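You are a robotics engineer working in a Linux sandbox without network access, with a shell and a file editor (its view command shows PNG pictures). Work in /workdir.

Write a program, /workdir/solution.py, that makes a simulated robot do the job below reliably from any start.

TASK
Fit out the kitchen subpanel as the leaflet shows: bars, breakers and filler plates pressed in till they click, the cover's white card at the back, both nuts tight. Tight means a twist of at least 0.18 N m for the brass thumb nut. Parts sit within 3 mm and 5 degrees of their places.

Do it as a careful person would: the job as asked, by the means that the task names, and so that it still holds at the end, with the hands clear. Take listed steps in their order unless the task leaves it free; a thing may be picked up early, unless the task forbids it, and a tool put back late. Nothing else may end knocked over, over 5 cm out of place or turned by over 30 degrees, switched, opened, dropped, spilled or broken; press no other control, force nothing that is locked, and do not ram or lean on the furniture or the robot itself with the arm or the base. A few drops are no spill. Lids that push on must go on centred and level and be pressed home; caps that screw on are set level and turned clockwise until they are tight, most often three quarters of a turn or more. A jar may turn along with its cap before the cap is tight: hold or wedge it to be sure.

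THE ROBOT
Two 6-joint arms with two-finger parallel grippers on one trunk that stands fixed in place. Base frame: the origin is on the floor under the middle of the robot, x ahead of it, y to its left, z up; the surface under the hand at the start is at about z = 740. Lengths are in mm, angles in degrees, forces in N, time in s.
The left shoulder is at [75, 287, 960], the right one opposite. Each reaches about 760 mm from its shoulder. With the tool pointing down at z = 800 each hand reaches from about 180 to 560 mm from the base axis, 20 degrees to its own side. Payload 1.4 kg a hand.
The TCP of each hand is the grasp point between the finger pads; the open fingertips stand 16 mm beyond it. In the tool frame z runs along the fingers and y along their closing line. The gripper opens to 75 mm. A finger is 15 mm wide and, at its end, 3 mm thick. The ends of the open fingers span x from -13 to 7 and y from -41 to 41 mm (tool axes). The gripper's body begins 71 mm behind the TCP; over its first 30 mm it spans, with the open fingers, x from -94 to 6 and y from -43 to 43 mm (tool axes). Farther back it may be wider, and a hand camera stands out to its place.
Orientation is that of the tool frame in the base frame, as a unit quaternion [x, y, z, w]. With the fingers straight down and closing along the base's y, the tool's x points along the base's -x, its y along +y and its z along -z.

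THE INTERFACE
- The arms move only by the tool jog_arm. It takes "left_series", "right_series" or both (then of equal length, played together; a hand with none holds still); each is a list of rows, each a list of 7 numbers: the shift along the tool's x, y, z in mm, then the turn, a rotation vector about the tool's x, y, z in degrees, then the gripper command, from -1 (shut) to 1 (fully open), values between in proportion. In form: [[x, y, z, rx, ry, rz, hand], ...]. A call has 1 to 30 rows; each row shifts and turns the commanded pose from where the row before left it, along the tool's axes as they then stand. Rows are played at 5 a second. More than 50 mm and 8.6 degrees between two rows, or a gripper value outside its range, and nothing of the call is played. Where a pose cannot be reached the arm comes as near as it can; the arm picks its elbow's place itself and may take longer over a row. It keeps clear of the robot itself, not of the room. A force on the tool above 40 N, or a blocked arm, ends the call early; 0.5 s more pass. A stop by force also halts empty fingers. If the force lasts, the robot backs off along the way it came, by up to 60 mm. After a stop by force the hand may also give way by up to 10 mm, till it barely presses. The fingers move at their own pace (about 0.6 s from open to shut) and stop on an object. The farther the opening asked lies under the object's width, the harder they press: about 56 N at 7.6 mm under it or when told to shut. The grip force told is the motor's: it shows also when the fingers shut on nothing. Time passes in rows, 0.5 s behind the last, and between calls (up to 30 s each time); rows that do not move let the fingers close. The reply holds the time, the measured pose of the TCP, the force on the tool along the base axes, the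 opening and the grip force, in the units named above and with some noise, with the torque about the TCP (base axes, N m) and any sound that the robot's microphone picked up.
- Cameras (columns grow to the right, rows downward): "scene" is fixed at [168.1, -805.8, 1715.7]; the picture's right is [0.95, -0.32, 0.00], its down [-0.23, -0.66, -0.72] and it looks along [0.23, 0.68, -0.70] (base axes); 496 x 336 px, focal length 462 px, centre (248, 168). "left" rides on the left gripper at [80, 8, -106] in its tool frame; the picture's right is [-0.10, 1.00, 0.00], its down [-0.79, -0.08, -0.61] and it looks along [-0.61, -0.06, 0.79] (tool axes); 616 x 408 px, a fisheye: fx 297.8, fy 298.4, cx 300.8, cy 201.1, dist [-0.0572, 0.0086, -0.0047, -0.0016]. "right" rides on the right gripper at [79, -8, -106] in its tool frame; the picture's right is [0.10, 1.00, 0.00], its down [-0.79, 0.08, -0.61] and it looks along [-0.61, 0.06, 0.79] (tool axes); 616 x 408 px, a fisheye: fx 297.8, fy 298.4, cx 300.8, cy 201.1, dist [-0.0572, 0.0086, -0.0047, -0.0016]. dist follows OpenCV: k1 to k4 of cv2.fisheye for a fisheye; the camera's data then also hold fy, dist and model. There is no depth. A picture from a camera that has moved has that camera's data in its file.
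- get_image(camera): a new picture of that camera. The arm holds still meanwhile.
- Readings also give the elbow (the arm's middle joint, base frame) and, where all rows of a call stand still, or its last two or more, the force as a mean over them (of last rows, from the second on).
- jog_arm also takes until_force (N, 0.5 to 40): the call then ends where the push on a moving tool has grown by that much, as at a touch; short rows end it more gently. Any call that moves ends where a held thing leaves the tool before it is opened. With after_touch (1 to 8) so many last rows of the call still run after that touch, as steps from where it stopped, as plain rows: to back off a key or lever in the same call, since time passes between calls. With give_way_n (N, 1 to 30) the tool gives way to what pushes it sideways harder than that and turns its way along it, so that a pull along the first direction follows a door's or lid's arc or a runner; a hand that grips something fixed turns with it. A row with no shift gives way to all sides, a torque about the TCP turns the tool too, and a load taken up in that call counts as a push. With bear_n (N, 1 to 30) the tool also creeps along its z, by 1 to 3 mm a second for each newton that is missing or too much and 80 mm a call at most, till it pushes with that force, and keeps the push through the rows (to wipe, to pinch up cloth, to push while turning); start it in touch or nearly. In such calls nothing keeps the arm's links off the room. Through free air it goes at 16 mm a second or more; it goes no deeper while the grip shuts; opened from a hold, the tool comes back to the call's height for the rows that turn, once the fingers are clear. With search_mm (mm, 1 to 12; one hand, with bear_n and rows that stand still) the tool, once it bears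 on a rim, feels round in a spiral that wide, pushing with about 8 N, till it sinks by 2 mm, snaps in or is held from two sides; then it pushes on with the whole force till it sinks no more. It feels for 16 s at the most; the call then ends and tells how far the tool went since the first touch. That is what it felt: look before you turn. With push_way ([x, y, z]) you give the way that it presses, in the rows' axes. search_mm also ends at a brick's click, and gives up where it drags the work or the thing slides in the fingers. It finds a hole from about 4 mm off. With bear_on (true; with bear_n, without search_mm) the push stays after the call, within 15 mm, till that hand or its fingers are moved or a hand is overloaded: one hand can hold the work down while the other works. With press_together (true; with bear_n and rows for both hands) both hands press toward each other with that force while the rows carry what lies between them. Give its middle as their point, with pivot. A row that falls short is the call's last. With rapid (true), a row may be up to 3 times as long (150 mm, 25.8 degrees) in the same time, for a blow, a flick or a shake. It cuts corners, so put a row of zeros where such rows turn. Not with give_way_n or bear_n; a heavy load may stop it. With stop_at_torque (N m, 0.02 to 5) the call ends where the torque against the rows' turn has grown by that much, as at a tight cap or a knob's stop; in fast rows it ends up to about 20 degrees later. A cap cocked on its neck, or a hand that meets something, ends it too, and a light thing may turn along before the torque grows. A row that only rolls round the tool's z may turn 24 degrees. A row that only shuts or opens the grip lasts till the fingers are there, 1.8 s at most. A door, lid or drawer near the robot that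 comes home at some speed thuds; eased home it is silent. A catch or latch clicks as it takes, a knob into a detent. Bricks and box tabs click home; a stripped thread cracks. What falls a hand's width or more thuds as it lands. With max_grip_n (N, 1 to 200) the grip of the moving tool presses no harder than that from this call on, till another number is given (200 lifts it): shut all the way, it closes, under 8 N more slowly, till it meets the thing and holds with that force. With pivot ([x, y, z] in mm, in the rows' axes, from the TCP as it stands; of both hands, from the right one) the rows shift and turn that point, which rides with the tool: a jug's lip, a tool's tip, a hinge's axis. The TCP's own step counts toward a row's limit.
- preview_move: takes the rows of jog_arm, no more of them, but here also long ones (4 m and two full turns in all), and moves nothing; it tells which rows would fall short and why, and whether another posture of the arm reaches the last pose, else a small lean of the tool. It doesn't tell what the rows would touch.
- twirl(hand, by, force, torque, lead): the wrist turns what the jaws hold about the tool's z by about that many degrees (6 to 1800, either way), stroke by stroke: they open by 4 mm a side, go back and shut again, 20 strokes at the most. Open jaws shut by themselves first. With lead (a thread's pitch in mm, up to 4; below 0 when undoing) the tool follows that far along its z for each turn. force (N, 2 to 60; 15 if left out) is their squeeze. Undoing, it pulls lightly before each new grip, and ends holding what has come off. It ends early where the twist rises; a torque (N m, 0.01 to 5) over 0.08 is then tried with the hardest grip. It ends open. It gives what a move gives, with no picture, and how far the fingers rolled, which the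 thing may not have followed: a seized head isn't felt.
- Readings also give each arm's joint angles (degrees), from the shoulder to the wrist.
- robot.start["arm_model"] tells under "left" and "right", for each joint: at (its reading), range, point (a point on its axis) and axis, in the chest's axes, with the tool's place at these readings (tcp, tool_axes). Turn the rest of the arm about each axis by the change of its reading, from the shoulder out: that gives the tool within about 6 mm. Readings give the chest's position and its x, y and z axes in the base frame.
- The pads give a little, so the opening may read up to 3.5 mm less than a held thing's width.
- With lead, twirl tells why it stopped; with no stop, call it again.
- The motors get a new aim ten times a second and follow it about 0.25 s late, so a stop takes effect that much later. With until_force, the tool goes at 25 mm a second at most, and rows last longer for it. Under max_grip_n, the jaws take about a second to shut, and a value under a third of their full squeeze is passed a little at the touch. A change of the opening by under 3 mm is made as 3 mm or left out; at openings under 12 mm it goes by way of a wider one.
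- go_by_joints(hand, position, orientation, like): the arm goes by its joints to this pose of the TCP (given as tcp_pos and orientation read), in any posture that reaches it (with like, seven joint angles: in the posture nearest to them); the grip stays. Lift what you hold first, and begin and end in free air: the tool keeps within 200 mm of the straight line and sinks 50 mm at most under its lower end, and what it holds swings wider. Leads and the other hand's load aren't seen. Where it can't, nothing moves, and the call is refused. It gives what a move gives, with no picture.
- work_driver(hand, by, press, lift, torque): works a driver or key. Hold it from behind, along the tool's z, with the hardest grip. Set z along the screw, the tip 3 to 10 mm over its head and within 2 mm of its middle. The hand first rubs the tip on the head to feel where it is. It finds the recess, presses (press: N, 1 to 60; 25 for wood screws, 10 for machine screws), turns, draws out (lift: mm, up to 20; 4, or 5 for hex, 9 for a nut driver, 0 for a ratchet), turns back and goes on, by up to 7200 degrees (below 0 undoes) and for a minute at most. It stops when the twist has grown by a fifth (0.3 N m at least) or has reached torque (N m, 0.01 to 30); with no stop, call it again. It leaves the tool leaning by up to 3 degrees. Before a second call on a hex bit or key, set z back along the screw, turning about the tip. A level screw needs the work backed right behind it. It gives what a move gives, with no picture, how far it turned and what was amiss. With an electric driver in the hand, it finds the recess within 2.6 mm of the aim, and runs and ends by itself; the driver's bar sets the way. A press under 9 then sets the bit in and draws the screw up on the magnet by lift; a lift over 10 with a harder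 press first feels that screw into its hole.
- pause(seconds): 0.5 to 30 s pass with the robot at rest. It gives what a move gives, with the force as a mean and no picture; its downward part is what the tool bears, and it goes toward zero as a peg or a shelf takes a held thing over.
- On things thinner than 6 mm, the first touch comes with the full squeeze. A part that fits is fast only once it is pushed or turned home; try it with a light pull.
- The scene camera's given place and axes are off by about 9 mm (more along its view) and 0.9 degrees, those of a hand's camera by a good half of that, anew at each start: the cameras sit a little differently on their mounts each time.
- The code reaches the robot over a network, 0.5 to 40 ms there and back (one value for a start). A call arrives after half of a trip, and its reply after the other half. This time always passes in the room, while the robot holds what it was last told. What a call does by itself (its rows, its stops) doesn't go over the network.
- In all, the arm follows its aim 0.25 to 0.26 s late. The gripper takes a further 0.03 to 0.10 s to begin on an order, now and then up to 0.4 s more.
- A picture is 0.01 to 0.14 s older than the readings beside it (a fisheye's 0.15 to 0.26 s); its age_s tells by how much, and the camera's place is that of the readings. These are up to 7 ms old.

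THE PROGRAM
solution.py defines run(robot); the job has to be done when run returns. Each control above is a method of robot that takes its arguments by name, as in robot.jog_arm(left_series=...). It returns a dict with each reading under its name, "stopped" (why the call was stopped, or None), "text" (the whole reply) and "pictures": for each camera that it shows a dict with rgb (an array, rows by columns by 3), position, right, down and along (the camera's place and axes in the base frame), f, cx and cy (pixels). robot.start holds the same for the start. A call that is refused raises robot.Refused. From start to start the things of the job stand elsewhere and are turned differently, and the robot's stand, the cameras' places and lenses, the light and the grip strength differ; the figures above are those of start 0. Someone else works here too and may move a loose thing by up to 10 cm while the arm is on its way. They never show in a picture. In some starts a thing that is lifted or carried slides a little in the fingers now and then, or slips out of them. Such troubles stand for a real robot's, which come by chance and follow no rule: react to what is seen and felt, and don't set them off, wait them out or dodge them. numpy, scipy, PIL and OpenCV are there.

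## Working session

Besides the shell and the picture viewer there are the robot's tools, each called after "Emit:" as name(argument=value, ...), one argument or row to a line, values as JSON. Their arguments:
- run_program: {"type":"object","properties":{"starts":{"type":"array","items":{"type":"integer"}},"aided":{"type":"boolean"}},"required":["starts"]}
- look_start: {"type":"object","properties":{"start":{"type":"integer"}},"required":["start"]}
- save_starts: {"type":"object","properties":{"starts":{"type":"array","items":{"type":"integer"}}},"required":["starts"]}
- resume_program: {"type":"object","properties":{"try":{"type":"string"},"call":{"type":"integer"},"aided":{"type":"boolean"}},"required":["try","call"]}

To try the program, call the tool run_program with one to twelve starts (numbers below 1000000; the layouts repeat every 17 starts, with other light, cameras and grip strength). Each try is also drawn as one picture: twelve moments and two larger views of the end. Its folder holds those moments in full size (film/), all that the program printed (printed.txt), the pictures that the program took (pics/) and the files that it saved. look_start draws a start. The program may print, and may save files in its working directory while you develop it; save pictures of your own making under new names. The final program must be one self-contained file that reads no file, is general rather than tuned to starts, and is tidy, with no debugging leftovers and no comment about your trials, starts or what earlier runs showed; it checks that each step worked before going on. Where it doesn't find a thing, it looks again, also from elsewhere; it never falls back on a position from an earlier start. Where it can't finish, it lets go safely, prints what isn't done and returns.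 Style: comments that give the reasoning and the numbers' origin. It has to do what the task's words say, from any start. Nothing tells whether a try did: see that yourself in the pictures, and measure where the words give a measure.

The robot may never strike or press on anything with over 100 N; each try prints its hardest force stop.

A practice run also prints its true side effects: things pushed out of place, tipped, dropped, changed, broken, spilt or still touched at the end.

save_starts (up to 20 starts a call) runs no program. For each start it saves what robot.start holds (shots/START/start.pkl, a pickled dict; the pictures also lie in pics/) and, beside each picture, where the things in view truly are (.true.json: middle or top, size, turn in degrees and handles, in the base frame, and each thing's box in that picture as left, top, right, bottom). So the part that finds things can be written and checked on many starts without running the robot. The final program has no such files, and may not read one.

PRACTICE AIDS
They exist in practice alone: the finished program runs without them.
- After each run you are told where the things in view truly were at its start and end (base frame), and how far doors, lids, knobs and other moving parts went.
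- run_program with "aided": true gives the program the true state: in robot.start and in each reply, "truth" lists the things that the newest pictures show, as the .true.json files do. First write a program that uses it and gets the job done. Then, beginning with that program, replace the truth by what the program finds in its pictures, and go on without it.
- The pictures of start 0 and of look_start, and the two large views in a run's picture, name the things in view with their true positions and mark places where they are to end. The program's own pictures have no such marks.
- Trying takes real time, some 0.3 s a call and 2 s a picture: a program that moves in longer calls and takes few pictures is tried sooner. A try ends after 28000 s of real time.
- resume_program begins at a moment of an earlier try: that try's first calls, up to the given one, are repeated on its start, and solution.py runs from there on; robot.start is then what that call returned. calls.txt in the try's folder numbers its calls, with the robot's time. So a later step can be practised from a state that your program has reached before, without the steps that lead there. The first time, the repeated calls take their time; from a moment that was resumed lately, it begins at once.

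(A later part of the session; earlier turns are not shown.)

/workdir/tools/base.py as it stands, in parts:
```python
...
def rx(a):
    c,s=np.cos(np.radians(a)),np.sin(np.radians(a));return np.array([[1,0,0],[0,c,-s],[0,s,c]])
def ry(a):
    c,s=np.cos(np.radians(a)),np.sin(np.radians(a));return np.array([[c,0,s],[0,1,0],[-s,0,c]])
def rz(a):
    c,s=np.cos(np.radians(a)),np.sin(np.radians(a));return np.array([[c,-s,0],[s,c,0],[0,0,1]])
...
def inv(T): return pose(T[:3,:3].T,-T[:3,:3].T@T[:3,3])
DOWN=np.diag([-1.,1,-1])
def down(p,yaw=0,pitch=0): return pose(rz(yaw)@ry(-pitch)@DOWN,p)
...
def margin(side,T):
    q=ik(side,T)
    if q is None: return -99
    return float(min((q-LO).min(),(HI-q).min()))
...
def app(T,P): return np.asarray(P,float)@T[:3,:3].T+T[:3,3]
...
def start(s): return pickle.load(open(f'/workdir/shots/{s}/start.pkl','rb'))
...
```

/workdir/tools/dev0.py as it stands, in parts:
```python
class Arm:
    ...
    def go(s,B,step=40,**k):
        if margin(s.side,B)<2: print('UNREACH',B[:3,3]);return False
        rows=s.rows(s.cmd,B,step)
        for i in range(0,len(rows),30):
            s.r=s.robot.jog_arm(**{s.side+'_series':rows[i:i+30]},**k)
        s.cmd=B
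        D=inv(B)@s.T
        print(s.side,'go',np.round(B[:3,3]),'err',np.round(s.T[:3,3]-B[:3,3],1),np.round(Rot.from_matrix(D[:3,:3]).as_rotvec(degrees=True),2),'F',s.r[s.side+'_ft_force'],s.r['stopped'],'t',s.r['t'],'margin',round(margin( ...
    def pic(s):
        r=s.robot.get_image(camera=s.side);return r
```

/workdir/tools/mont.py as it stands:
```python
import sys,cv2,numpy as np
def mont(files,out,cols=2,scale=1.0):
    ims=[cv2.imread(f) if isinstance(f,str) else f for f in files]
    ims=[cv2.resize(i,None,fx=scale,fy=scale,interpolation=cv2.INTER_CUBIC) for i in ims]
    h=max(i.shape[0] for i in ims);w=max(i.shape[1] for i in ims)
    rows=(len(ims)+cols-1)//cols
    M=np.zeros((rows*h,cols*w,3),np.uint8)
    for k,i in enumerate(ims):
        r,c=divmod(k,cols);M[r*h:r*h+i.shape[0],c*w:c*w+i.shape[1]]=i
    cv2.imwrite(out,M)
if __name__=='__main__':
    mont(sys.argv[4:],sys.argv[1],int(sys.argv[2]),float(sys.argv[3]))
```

Emit:
run_program(
  starts=[9],
  aided=true,
)

```text
start 9: the program ran to its end; ended at 49 s after 49 calls; force stops 0; side effects: none; picture: runs/004_start9/film.png
truly, at the start (base frame, mm): subpanel enclosure middle [408.0, 201.0, 775.0], turned 110.0 degrees; subpanel cover middle [367.0, 568.0, 753.0], turned -75.0 degrees; black double breaker middle [221.0, -18.0, 765.0], turned 180.0 degrees; red single breaker middle [405.0, -17.0, 782.0], turned -90.0 degrees; red single breaker middle [295.0, -150.0, 782.0], turned -90.0 degrees; yellow single breaker middle [405.0, -123.0, 782.0], turned -90.0 degrees; blue single breaker middle [228.0, -122.0, 757.0], turned 180.0 degrees; green single breaker middle [405.0, -70.0, 782.0], turned -90.0 degrees; blue single breaker middle [295.0, -205.0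, 782.0], turned -90.0 degrees; white neutral bar middle [480.0, -68.0, 761.0], turned -90.0 degrees; green ground bar middle [520.0, -175.0, 761.0], turned -90.0 degrees; white filler plate middle [397.0, -170.0, 756.0], turned -90.0 degrees; white filler plate middle [397.0, -220.0, 756.0], turned -90.0 degrees; brass thumb nut middle [462.0, -185.0, 757.0], turned 66.0 degrees; brass thumb nut middle [523.0, -30.0, 757.0], turned -90.0 degrees; breaker carrier middle [390.0, -115.0, 748.0], turned -90.0 degrees
truly, at the end (base frame, mm): subpanel enclosure middle [408.0, 201.0, 775.0], turned 110.0 degrees; subpanel cover middle [367.0, 568.0, 753.0], turned -75.0 degrees; black double breaker middle [221.0, -18.0, 765.0], turned 180.0 degrees; red single breaker middle [405.0, -17.0, 782.0], turned -90.0 degrees; red single breaker middle [295.0, -150.0, 782.0], turned -90.0 degrees; yellow single breaker middle [405.0, -123.0, 782.0], turned -90.0 degrees; blue single breaker middle [228.0, -122.0, 757.0], turned 180.0 degrees; green single breaker middle [405.0, -70.0, 782.0], turned -90.0 degrees; blue single breaker middle [295.0, -205.0, 782.0], turned -90.0 degrees; white neutral bar middle [480.0, -68.0, 761.0], turned -90.0 degrees; green ground bar middle [520.0, -175.0, 761.0], turned -90.0 degrees; white filler plate middle [397.0, -170.0, 756.0], turned -90.0 degrees; white filler plate middle [397.0, -220.0, 756.0], turned -90.0 degrees; brass thumb nut middle [462.0, -185.0, 757.0], turned 66.0 degrees; brass thumb nut middle [523.0, -30.0, 757.0], turned -90.0 degrees; breaker carrier middle [390.0, -115.0, 748.0], turned -90.0 degrees
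2] [0.14 1.03 0.6 ] F [-4.8, 3.1, -0.7] None t 8.1 margin 25 []
left go [625.  -4. 901.] err [-0.2 -0.1  2.1] [ 0.1  -0.46  0.15] F [5.6, -3.4, 0.9] None t 9.4 margin 29 []
left go [626.  92. 901.] err [-0.1  0.6 -0.3] [ 0.21 -0.18 -0.09] F [7.1, -3.0, 0.5] None t 10.5 margin 58 []
left go [641. 197. 904.] err [-0.6 -0.6  3.1] [ 0.04 -0.02 -0.25] F [-7.3, 1.1, -0.9] None t 11.7 margin 42 []
left go [641. 302. 904.] err [ 1.2 -0.2 -1.3] [ 0.07  0.45 -0.14] F [-4.4, 0.1, -1.2] None t 12.8 margin 46 []
left go [400. 300. 950.] err [ 2.8 -0.1  1.3] [ 0.   -0.28  0.  ] F [3.2, 1.1, -1.1] None t 14.9 margin 39 []
left go [367. 568. 880.] err [-2.1 -0.2  2.1] [0.07 0.15 0.12] F [-4.7, -4.6, -1.8] None t 16.8 margin 19 []
left go [367. 568. 830.] err [1.2 1.4 2.2] [-0.18 -0.37 -0.29] F [1.4, 0.6, 0.8] None t 18.2 margin 29 []
left go [367. 568. 830.] err [-0.6 -0.6 -1.1] [-0.18  0.14  0.3 ] F [-1.4, -2.9, -0.6] None t 21.2 margin 32 []
left go [367. 468. 930.] err [-0.1  0.8 -2.2] [ 0.2   0.26 -0.29] F [3.4, 2.0, 0.5] None t 24.1 margin 17 []
left go [408. 201. 930.] err [ 0.  -0.5 -2.5] [0.07 0.25 0.42] F [-4.5, 0.7, -0.9] None t 26.1 margin 17 []
left go [408. 201. 860.] err [ 1.7 -0.3  0.2] [0.23 0.04 0.19] F [2.0, -0.7, 0.2] None t 27.0 margin 31 []
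left go [408. 201. 860.] err [ 0.6  0.8 -1.8] [ 0.36  0.31 -0.2 ] F [0.4, -0.7, -0.4] None t 29.9 margin 32 []
left go [408. 201. 860.] err [ 0.4  0.6 -2. ] [ 0.31  0.16 -0.18] F [1.9, -1.7, -0.1] None t 31.9 margin 16 []
left go [400. 400. 950.] err [-0.4  0.4  1. ] [-0.35 -0.21  0.05] F [-3.4, -0.4, -0.3] None t 34.4 margin 15 []
right go [ 300. -160.  950.] err [-2.6  2.1  1.4] [-0.57  0.23 -0.11] F [1.7, 0.3, 0.2] None t 36.3 margin 19 []
right go [260. -60. 860.] err [-2.1  2.8  0.1] [-0.25 -0.05  0.36] F [2.2, 2.2, 0.2] None t 37.8 margin 47 []
right go [ 295. -170.  860.] err [-1.3  0.6  0.3] [ 0.09  0.02 -0.24] F [4.4, 1.1, -0.5] None t 39.2 margin 49 []
right go [405. -70. 860.] err [-0.5  1.1 -0.1] [-0.35 -0.33 -0.08] F [-5.2, -4.2, -1.2] None t 40.6 margin 36 []
right go [405. -70. 860.] err [ 1.2 -0.5 -1.3] [ 0.12 -0.15  0.48] F [4.6, 3.4, 0.1] None t 43.6 margin 34 []
right go [ 440. -200.  860.] err [ 2.1  0.2 -0.9] [0.09 0.34 0.07] F [5.1, 2.0, -0.2] None t 45.0 margin 34 []
right go [ 480. -180.  830.] err [-0.5  2.1  1.9] [-0.26 -0.44 -0.32] F [-2.6, -0.5, -0.4] None t 47.9 margin 40 []
right go [490. -90. 840.] err [ 0.3 -0.5  0.7] [-0.01 -0.1   0.23] F [-7.1, -3.1, -0.3] None t 49.2 margin 30 []
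```

```bash
cd /workdir; head -5 runs/004_start9/printed.txt; ls runs/004_start9/pics/*.png | tr '\n' ' '; cat > tools/leaf.py <<'E'
import sys;sys.path.insert(0,'/workdir/tools')
from base import *
from mont import mont
import glob
fs=sorted(glob.glob('/workdir/runs/004_start9/pics/0*_left.png'))[1:]
ims=[cv2.imread(f)[:260,110:500][::-1,::-1] for f in fs[:8]]
mont(ims[:4],'/workdir/v/a.png',2,2.2);mont(ims[4:],'/workdir/v/b.png',2,2.2)
E
python3 tools/leaf.py
```

```text
right go [ 300. -400. 1000.] err [-0.4 -0.1  0.3] [0.46 0.11 0.11] F [-3.1, 2.0, -2.0] None t 1.9 margin 8 []
left go [ 693.  302. 1013.] err [ 1.1 -0.2  2.5] [-0.26  0.16  0.02] F [-1.0, 0.3, -0.2] None t 4.7 margin 57 []
left go [ 693.  197. 1013.] err [2.9 1.9 3.8] [-0.04 -0.1   0.16] F [-4.1, 1.3, -1.5] None t 5.8 margin 51 []
left go [ 693.   92. 1013.] err [-0.8  1.  -4.1] [-0.03  1.02  0.41] F [-1.4, 0.5, 0.1] None t 6.9 margin 20 []
left go [ 681.   -8. 1007.] err [ 1.3  0.4 -6.2] [0.14 1.03 0.6 ] F [-4.8, 3.1, -0.7] None t 8.1 margin 25 []
runs/004_start9/pics/000_left.png runs/004_start9/pics/000_right.png runs/004_start9/pics/000_scene.png runs/004_start9/pics/003_left.png runs/004_start9/pics/006_left.png runs/004_start9/pics/008_left.png runs/004_start9/pics/010_left.png runs/004_start9/pics/012_left.png runs/004_start9/pics/014_left.png runs/004_start9/pics/017_left.png runs/004_start9/pics/019_left.png runs/004_start9/pics/023_left.png runs/004_start9/pics/025_left.png runs/004_start9/pics/027_left.png runs/004_start9/pics/031_left.png runs/004_start9/pics/033_left.png runs/004_start9/pics/036_left.png runs/004_start9/pics/038_left.png runs/004_start9/pics/043_right.png runs/004_start9/pics/045_right.png runs/004_start9/pics/047_right.png runs/004_start9/pics/050_right.png runs/004_start9/pics/052_right.png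 runs/004_start9/pics/054_right.png runs/004_start9/pics/057_right.png 
```

View /workdir/v/a.png

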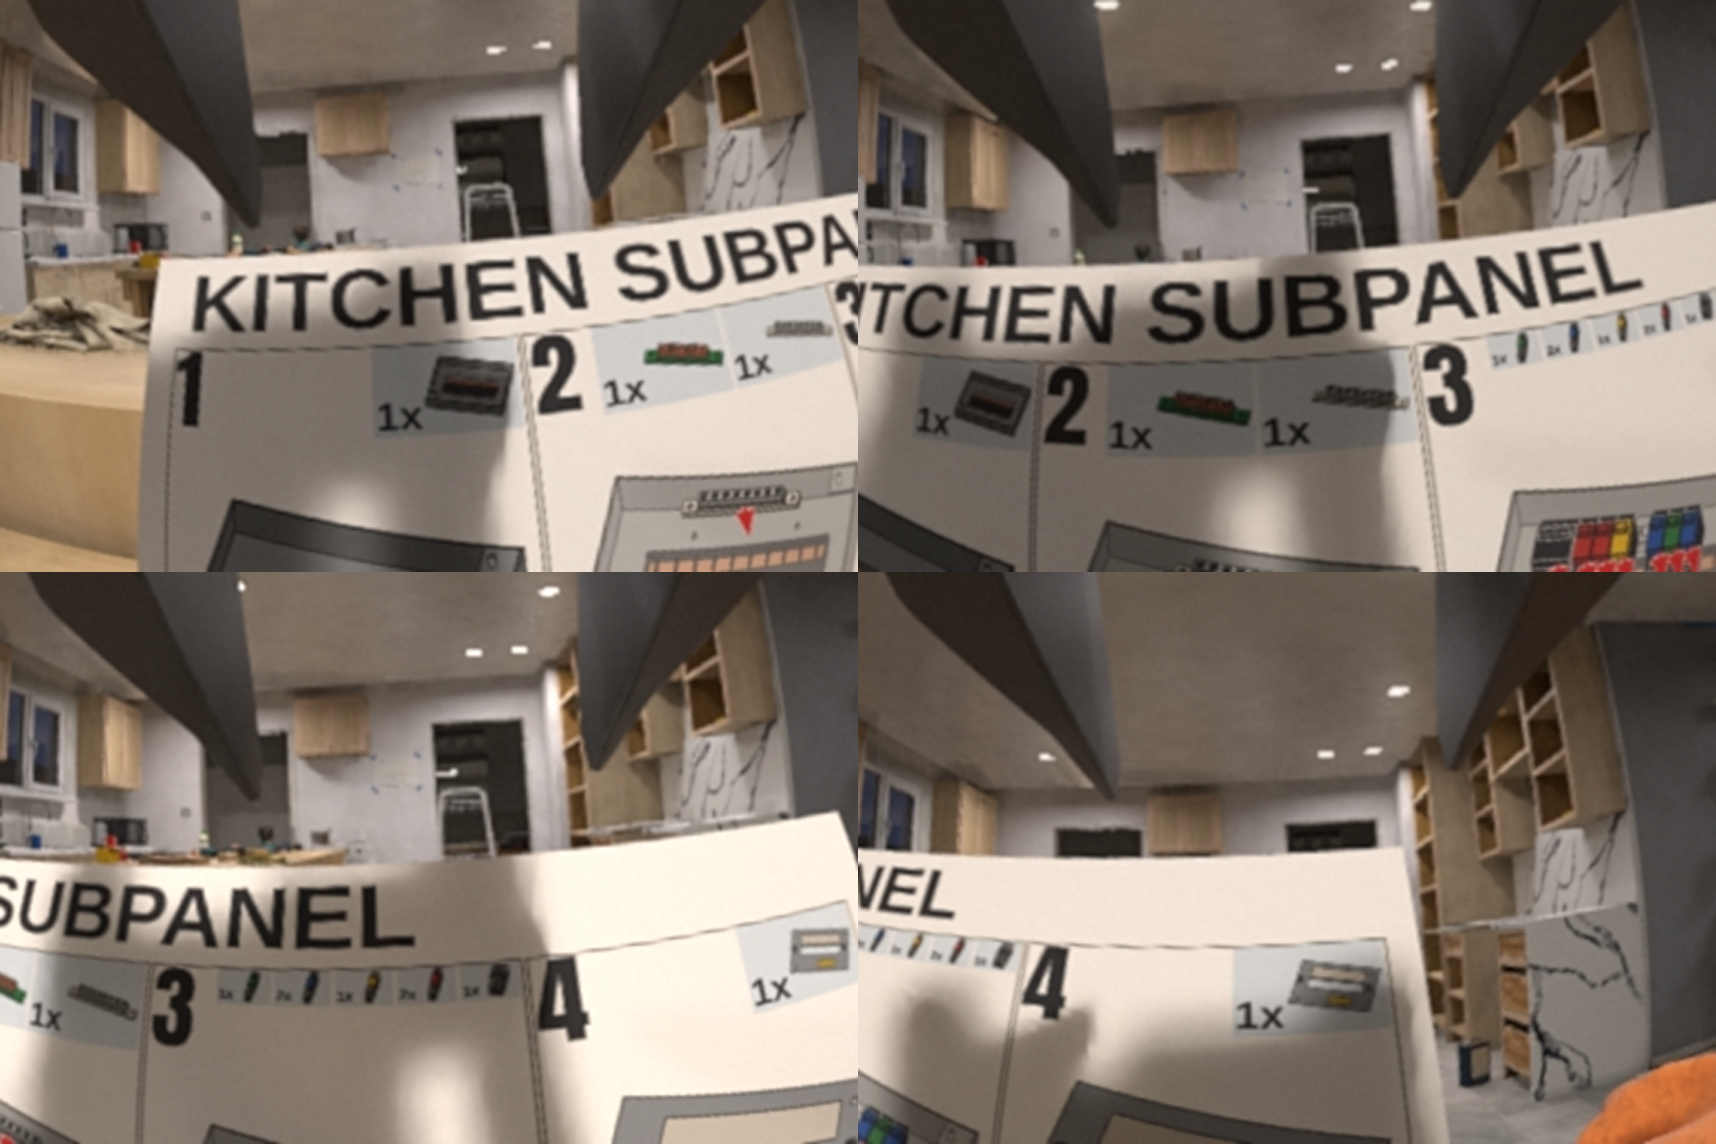

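View /workdir/v/b.png

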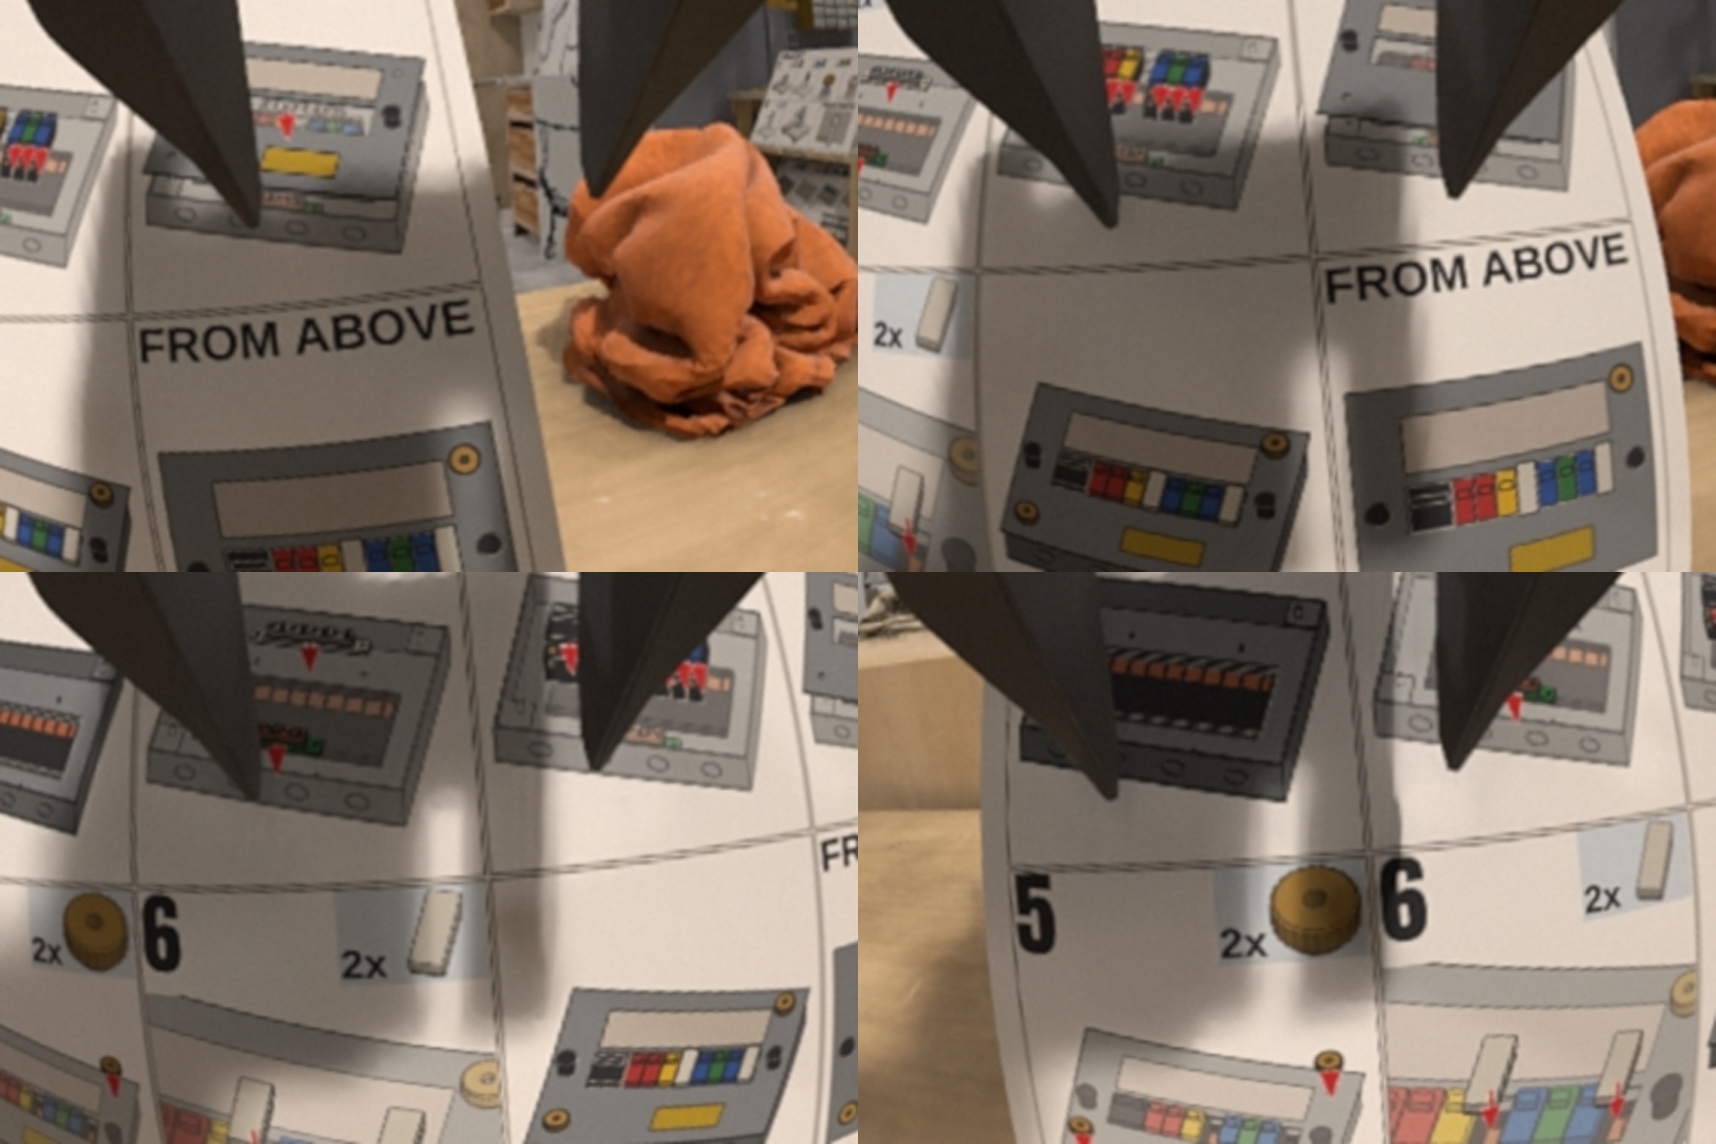

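```bash
cd /workdir; P=runs/004_start9/pics; python3 tools/mont.py v/a.png 2 1.5 $P/023_left.png $P/025_left.png $P/027_left.png $P/031_left.png;  python3 tools/mont.py v/b.png 1 2 $P/033_left.png $P/036_left.png; python3 tools/mont.py v/c.png 2 1.5 $P/043_right.png $P/047_right.png $P/050_right.png $P/054_right.png
```

```text
(no output)
```

View /workdir/v/a.png

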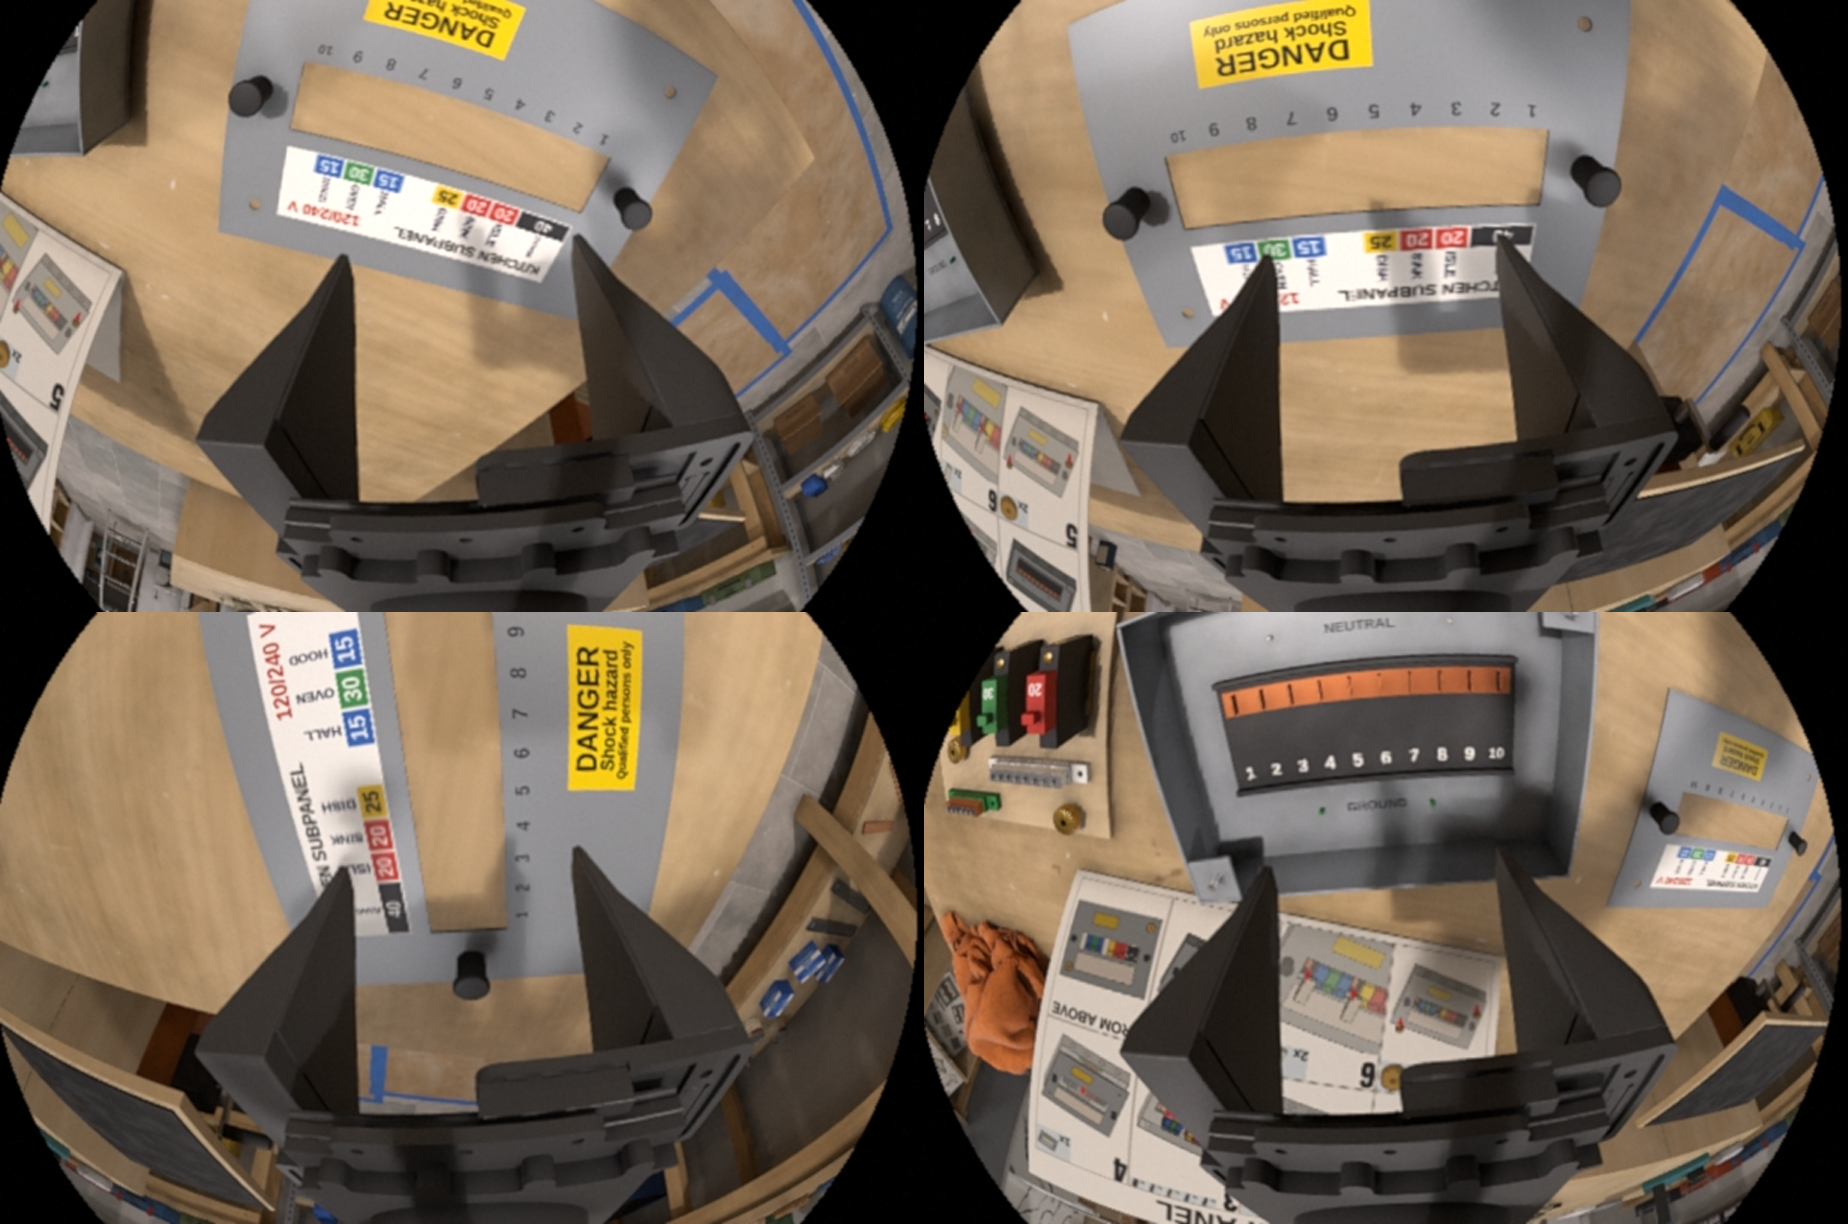

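View /workdir/v/b.png

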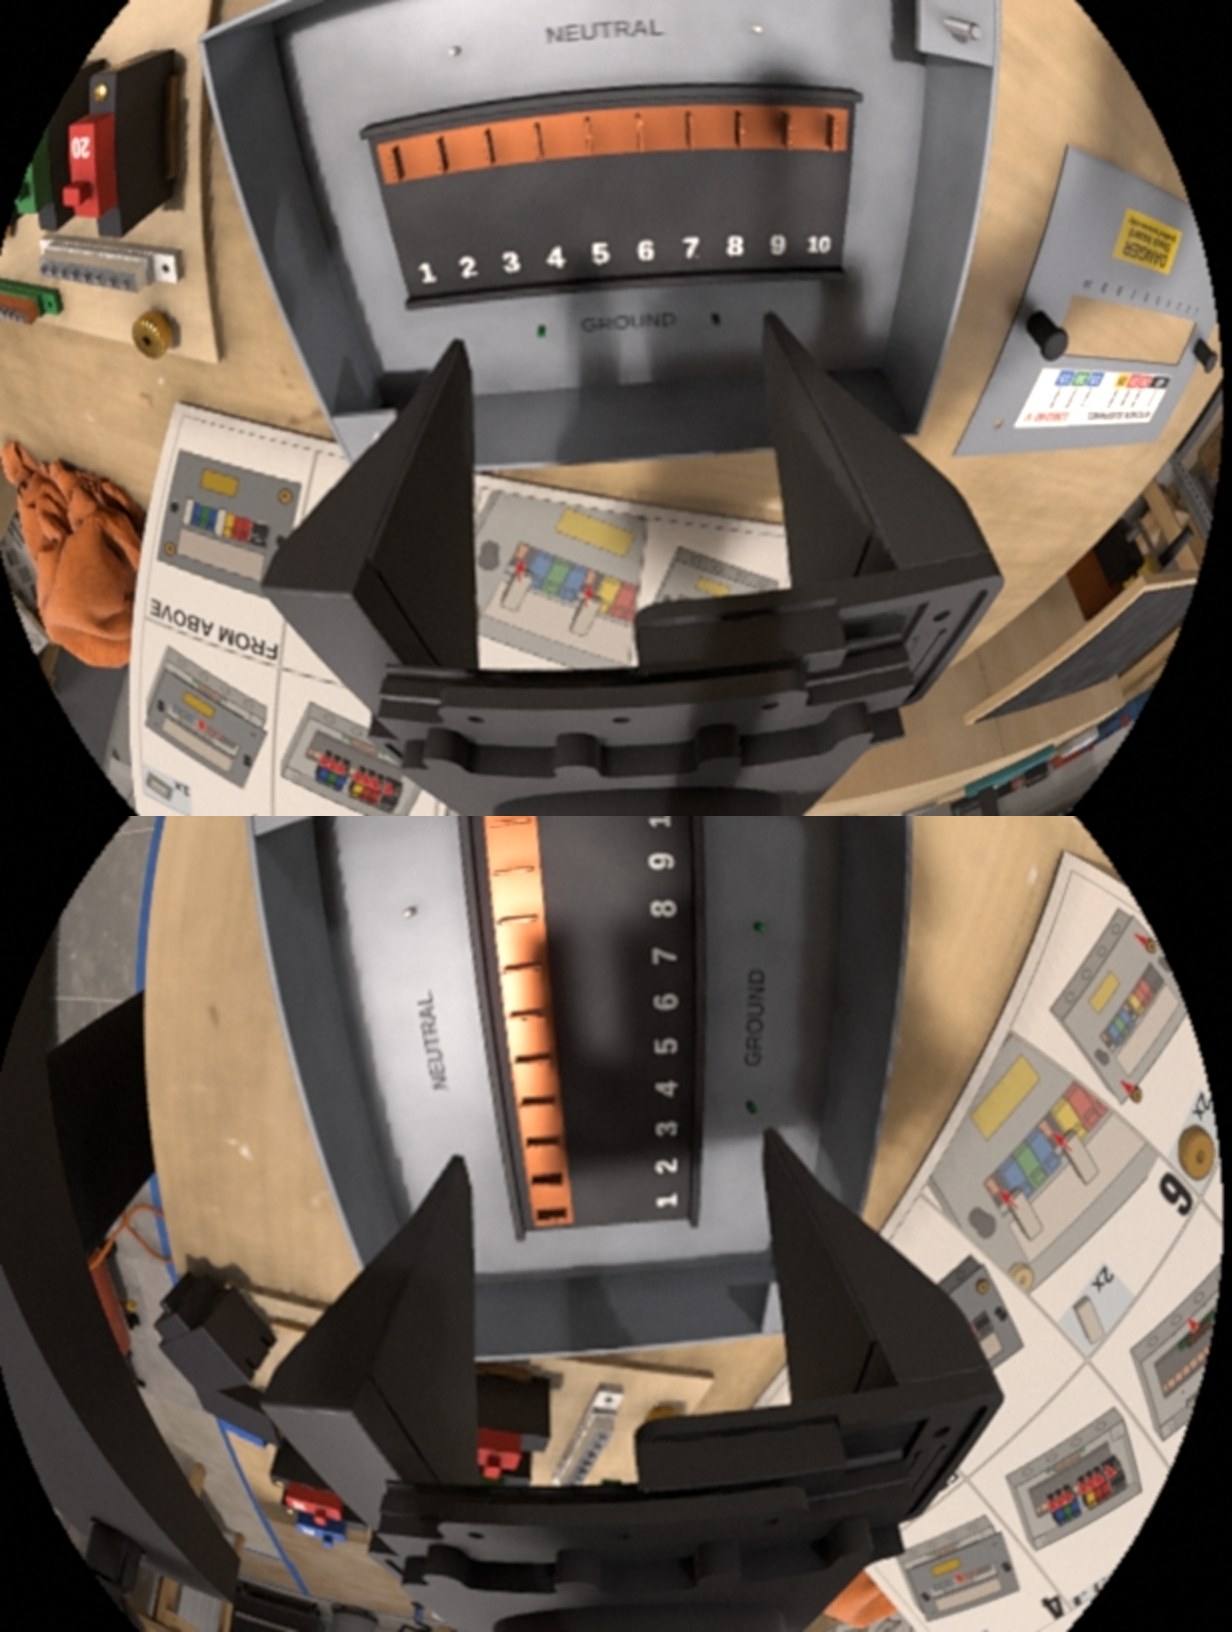

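View /workdir/v/c.png

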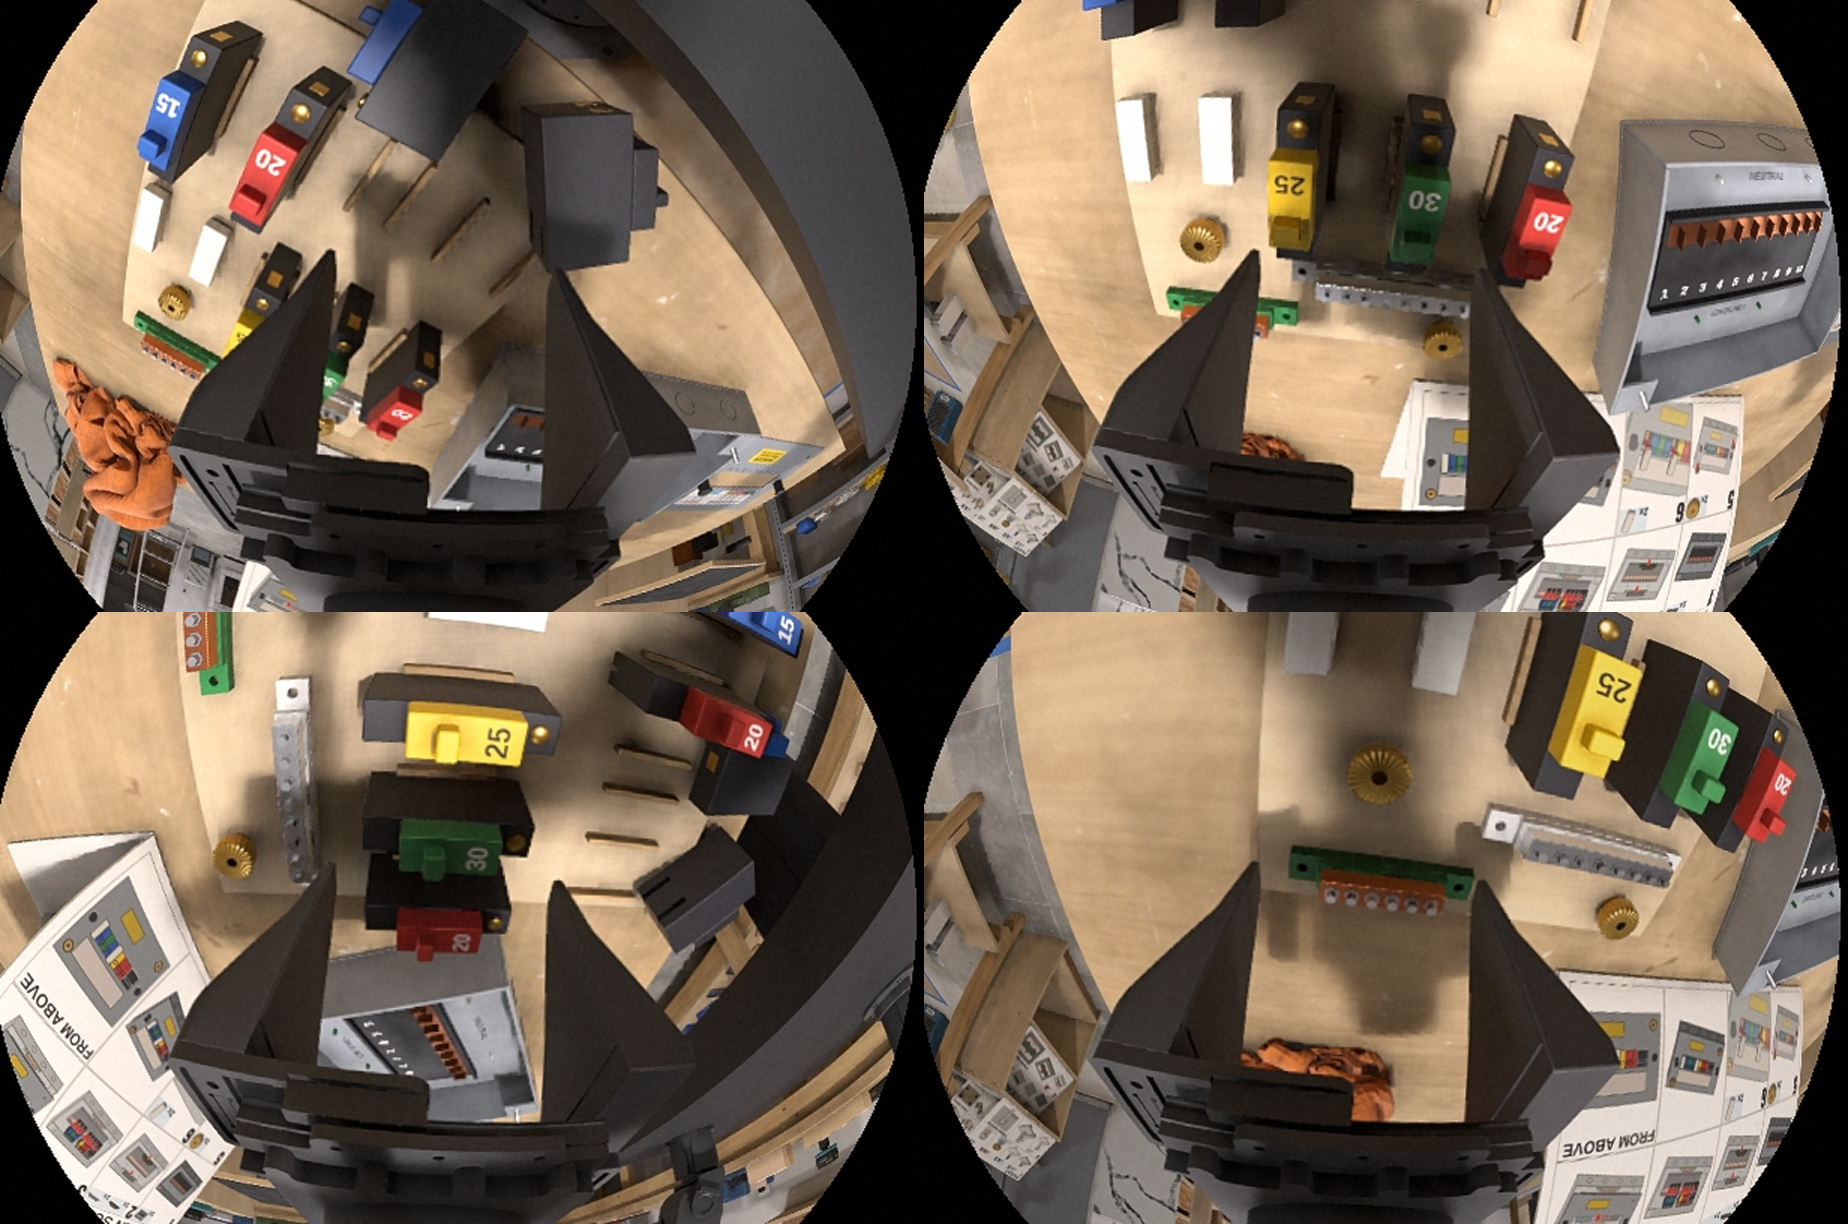

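```bash
cd /workdir
cat tools/base.py tools/dev0.py > solution.py; cat >> solution.py <<'E'
CAM={'left':np.array([80,8,-106]),'right':np.array([80,-8,-106])}
def view(side,P,dist,yaw,pit,roll=0):
    R=rz(yaw)@ry(-pit)@rx(roll)@DOWN
    d=R@ry(-17)@[0,0,1]
    return pose(R,np.array(P)-d*dist-R@CAM[side])
def run(robot):
    import time
    log=[]
    L=Arm(robot,'left');R=Arm(robot,'right')
    rng=np.random.default_rng(1)
    tr={}
    for t in robot.start['truth']: tr.setdefault(t['name'],[]).append(t['centre'])
    def safe(a,T):
        A=a.cmd
        for k in np.linspace(0,1,12):
            D=inv(A)@T;M=A@pose(Rot.from_rotvec(Rot.from_matrix(D[:3,:3]).as_rotvec()*k).as_matrix(),D[:3,3]*k)
            if margin(a.side,M)<4 or M[2,3]<850 or app(M,CAM[a.side])[2]<870: return False
        return True
    def tour(a,P,n,dists):
        k=0;tries=0
        while k<n and tries<3000:
            tries+=1
            T=view(a.side,np.array(P)+[*rng.normal(0,20,2),0],rng.uniform(*dists),rng.uniform(-130,130),rng.uniform(-20,25),rng.uniform(-15,15))
            if T[0,3]>560 or not safe(a,T): continue
            t0=time.time();a.go(T);t1=time.time();p=a.pic();t2=time.time();k+=1
            print('real',round(t1-t0,2),round(t2-t1,2))
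            log.append(dict(side=a.side,cmd=T,r={k:v for k,v in a.r.items() if k not in('pictures',)},pic=p['pictures'][a.side],truth=p['truth']))
    R.go(down([300,-400,980]))
    tour(L,tr['subpanel enclosure'][0],16,(190,300))
    tour(L,tr['subpanel cover'][0],6,(220,320))
    L.go(down([300,450,970]))
    tour(R,[395,-190,780],6,(190,280))
    tour(R,[295,-100,780],6,(190,280))
    tour(R,[230,-90,760],4,(190,250))
    tour(R,[490,-130,760],8,(200,250))
    pickle.dump(log,open('log.pkl','wb'))
E
```

```text
(no output)
```

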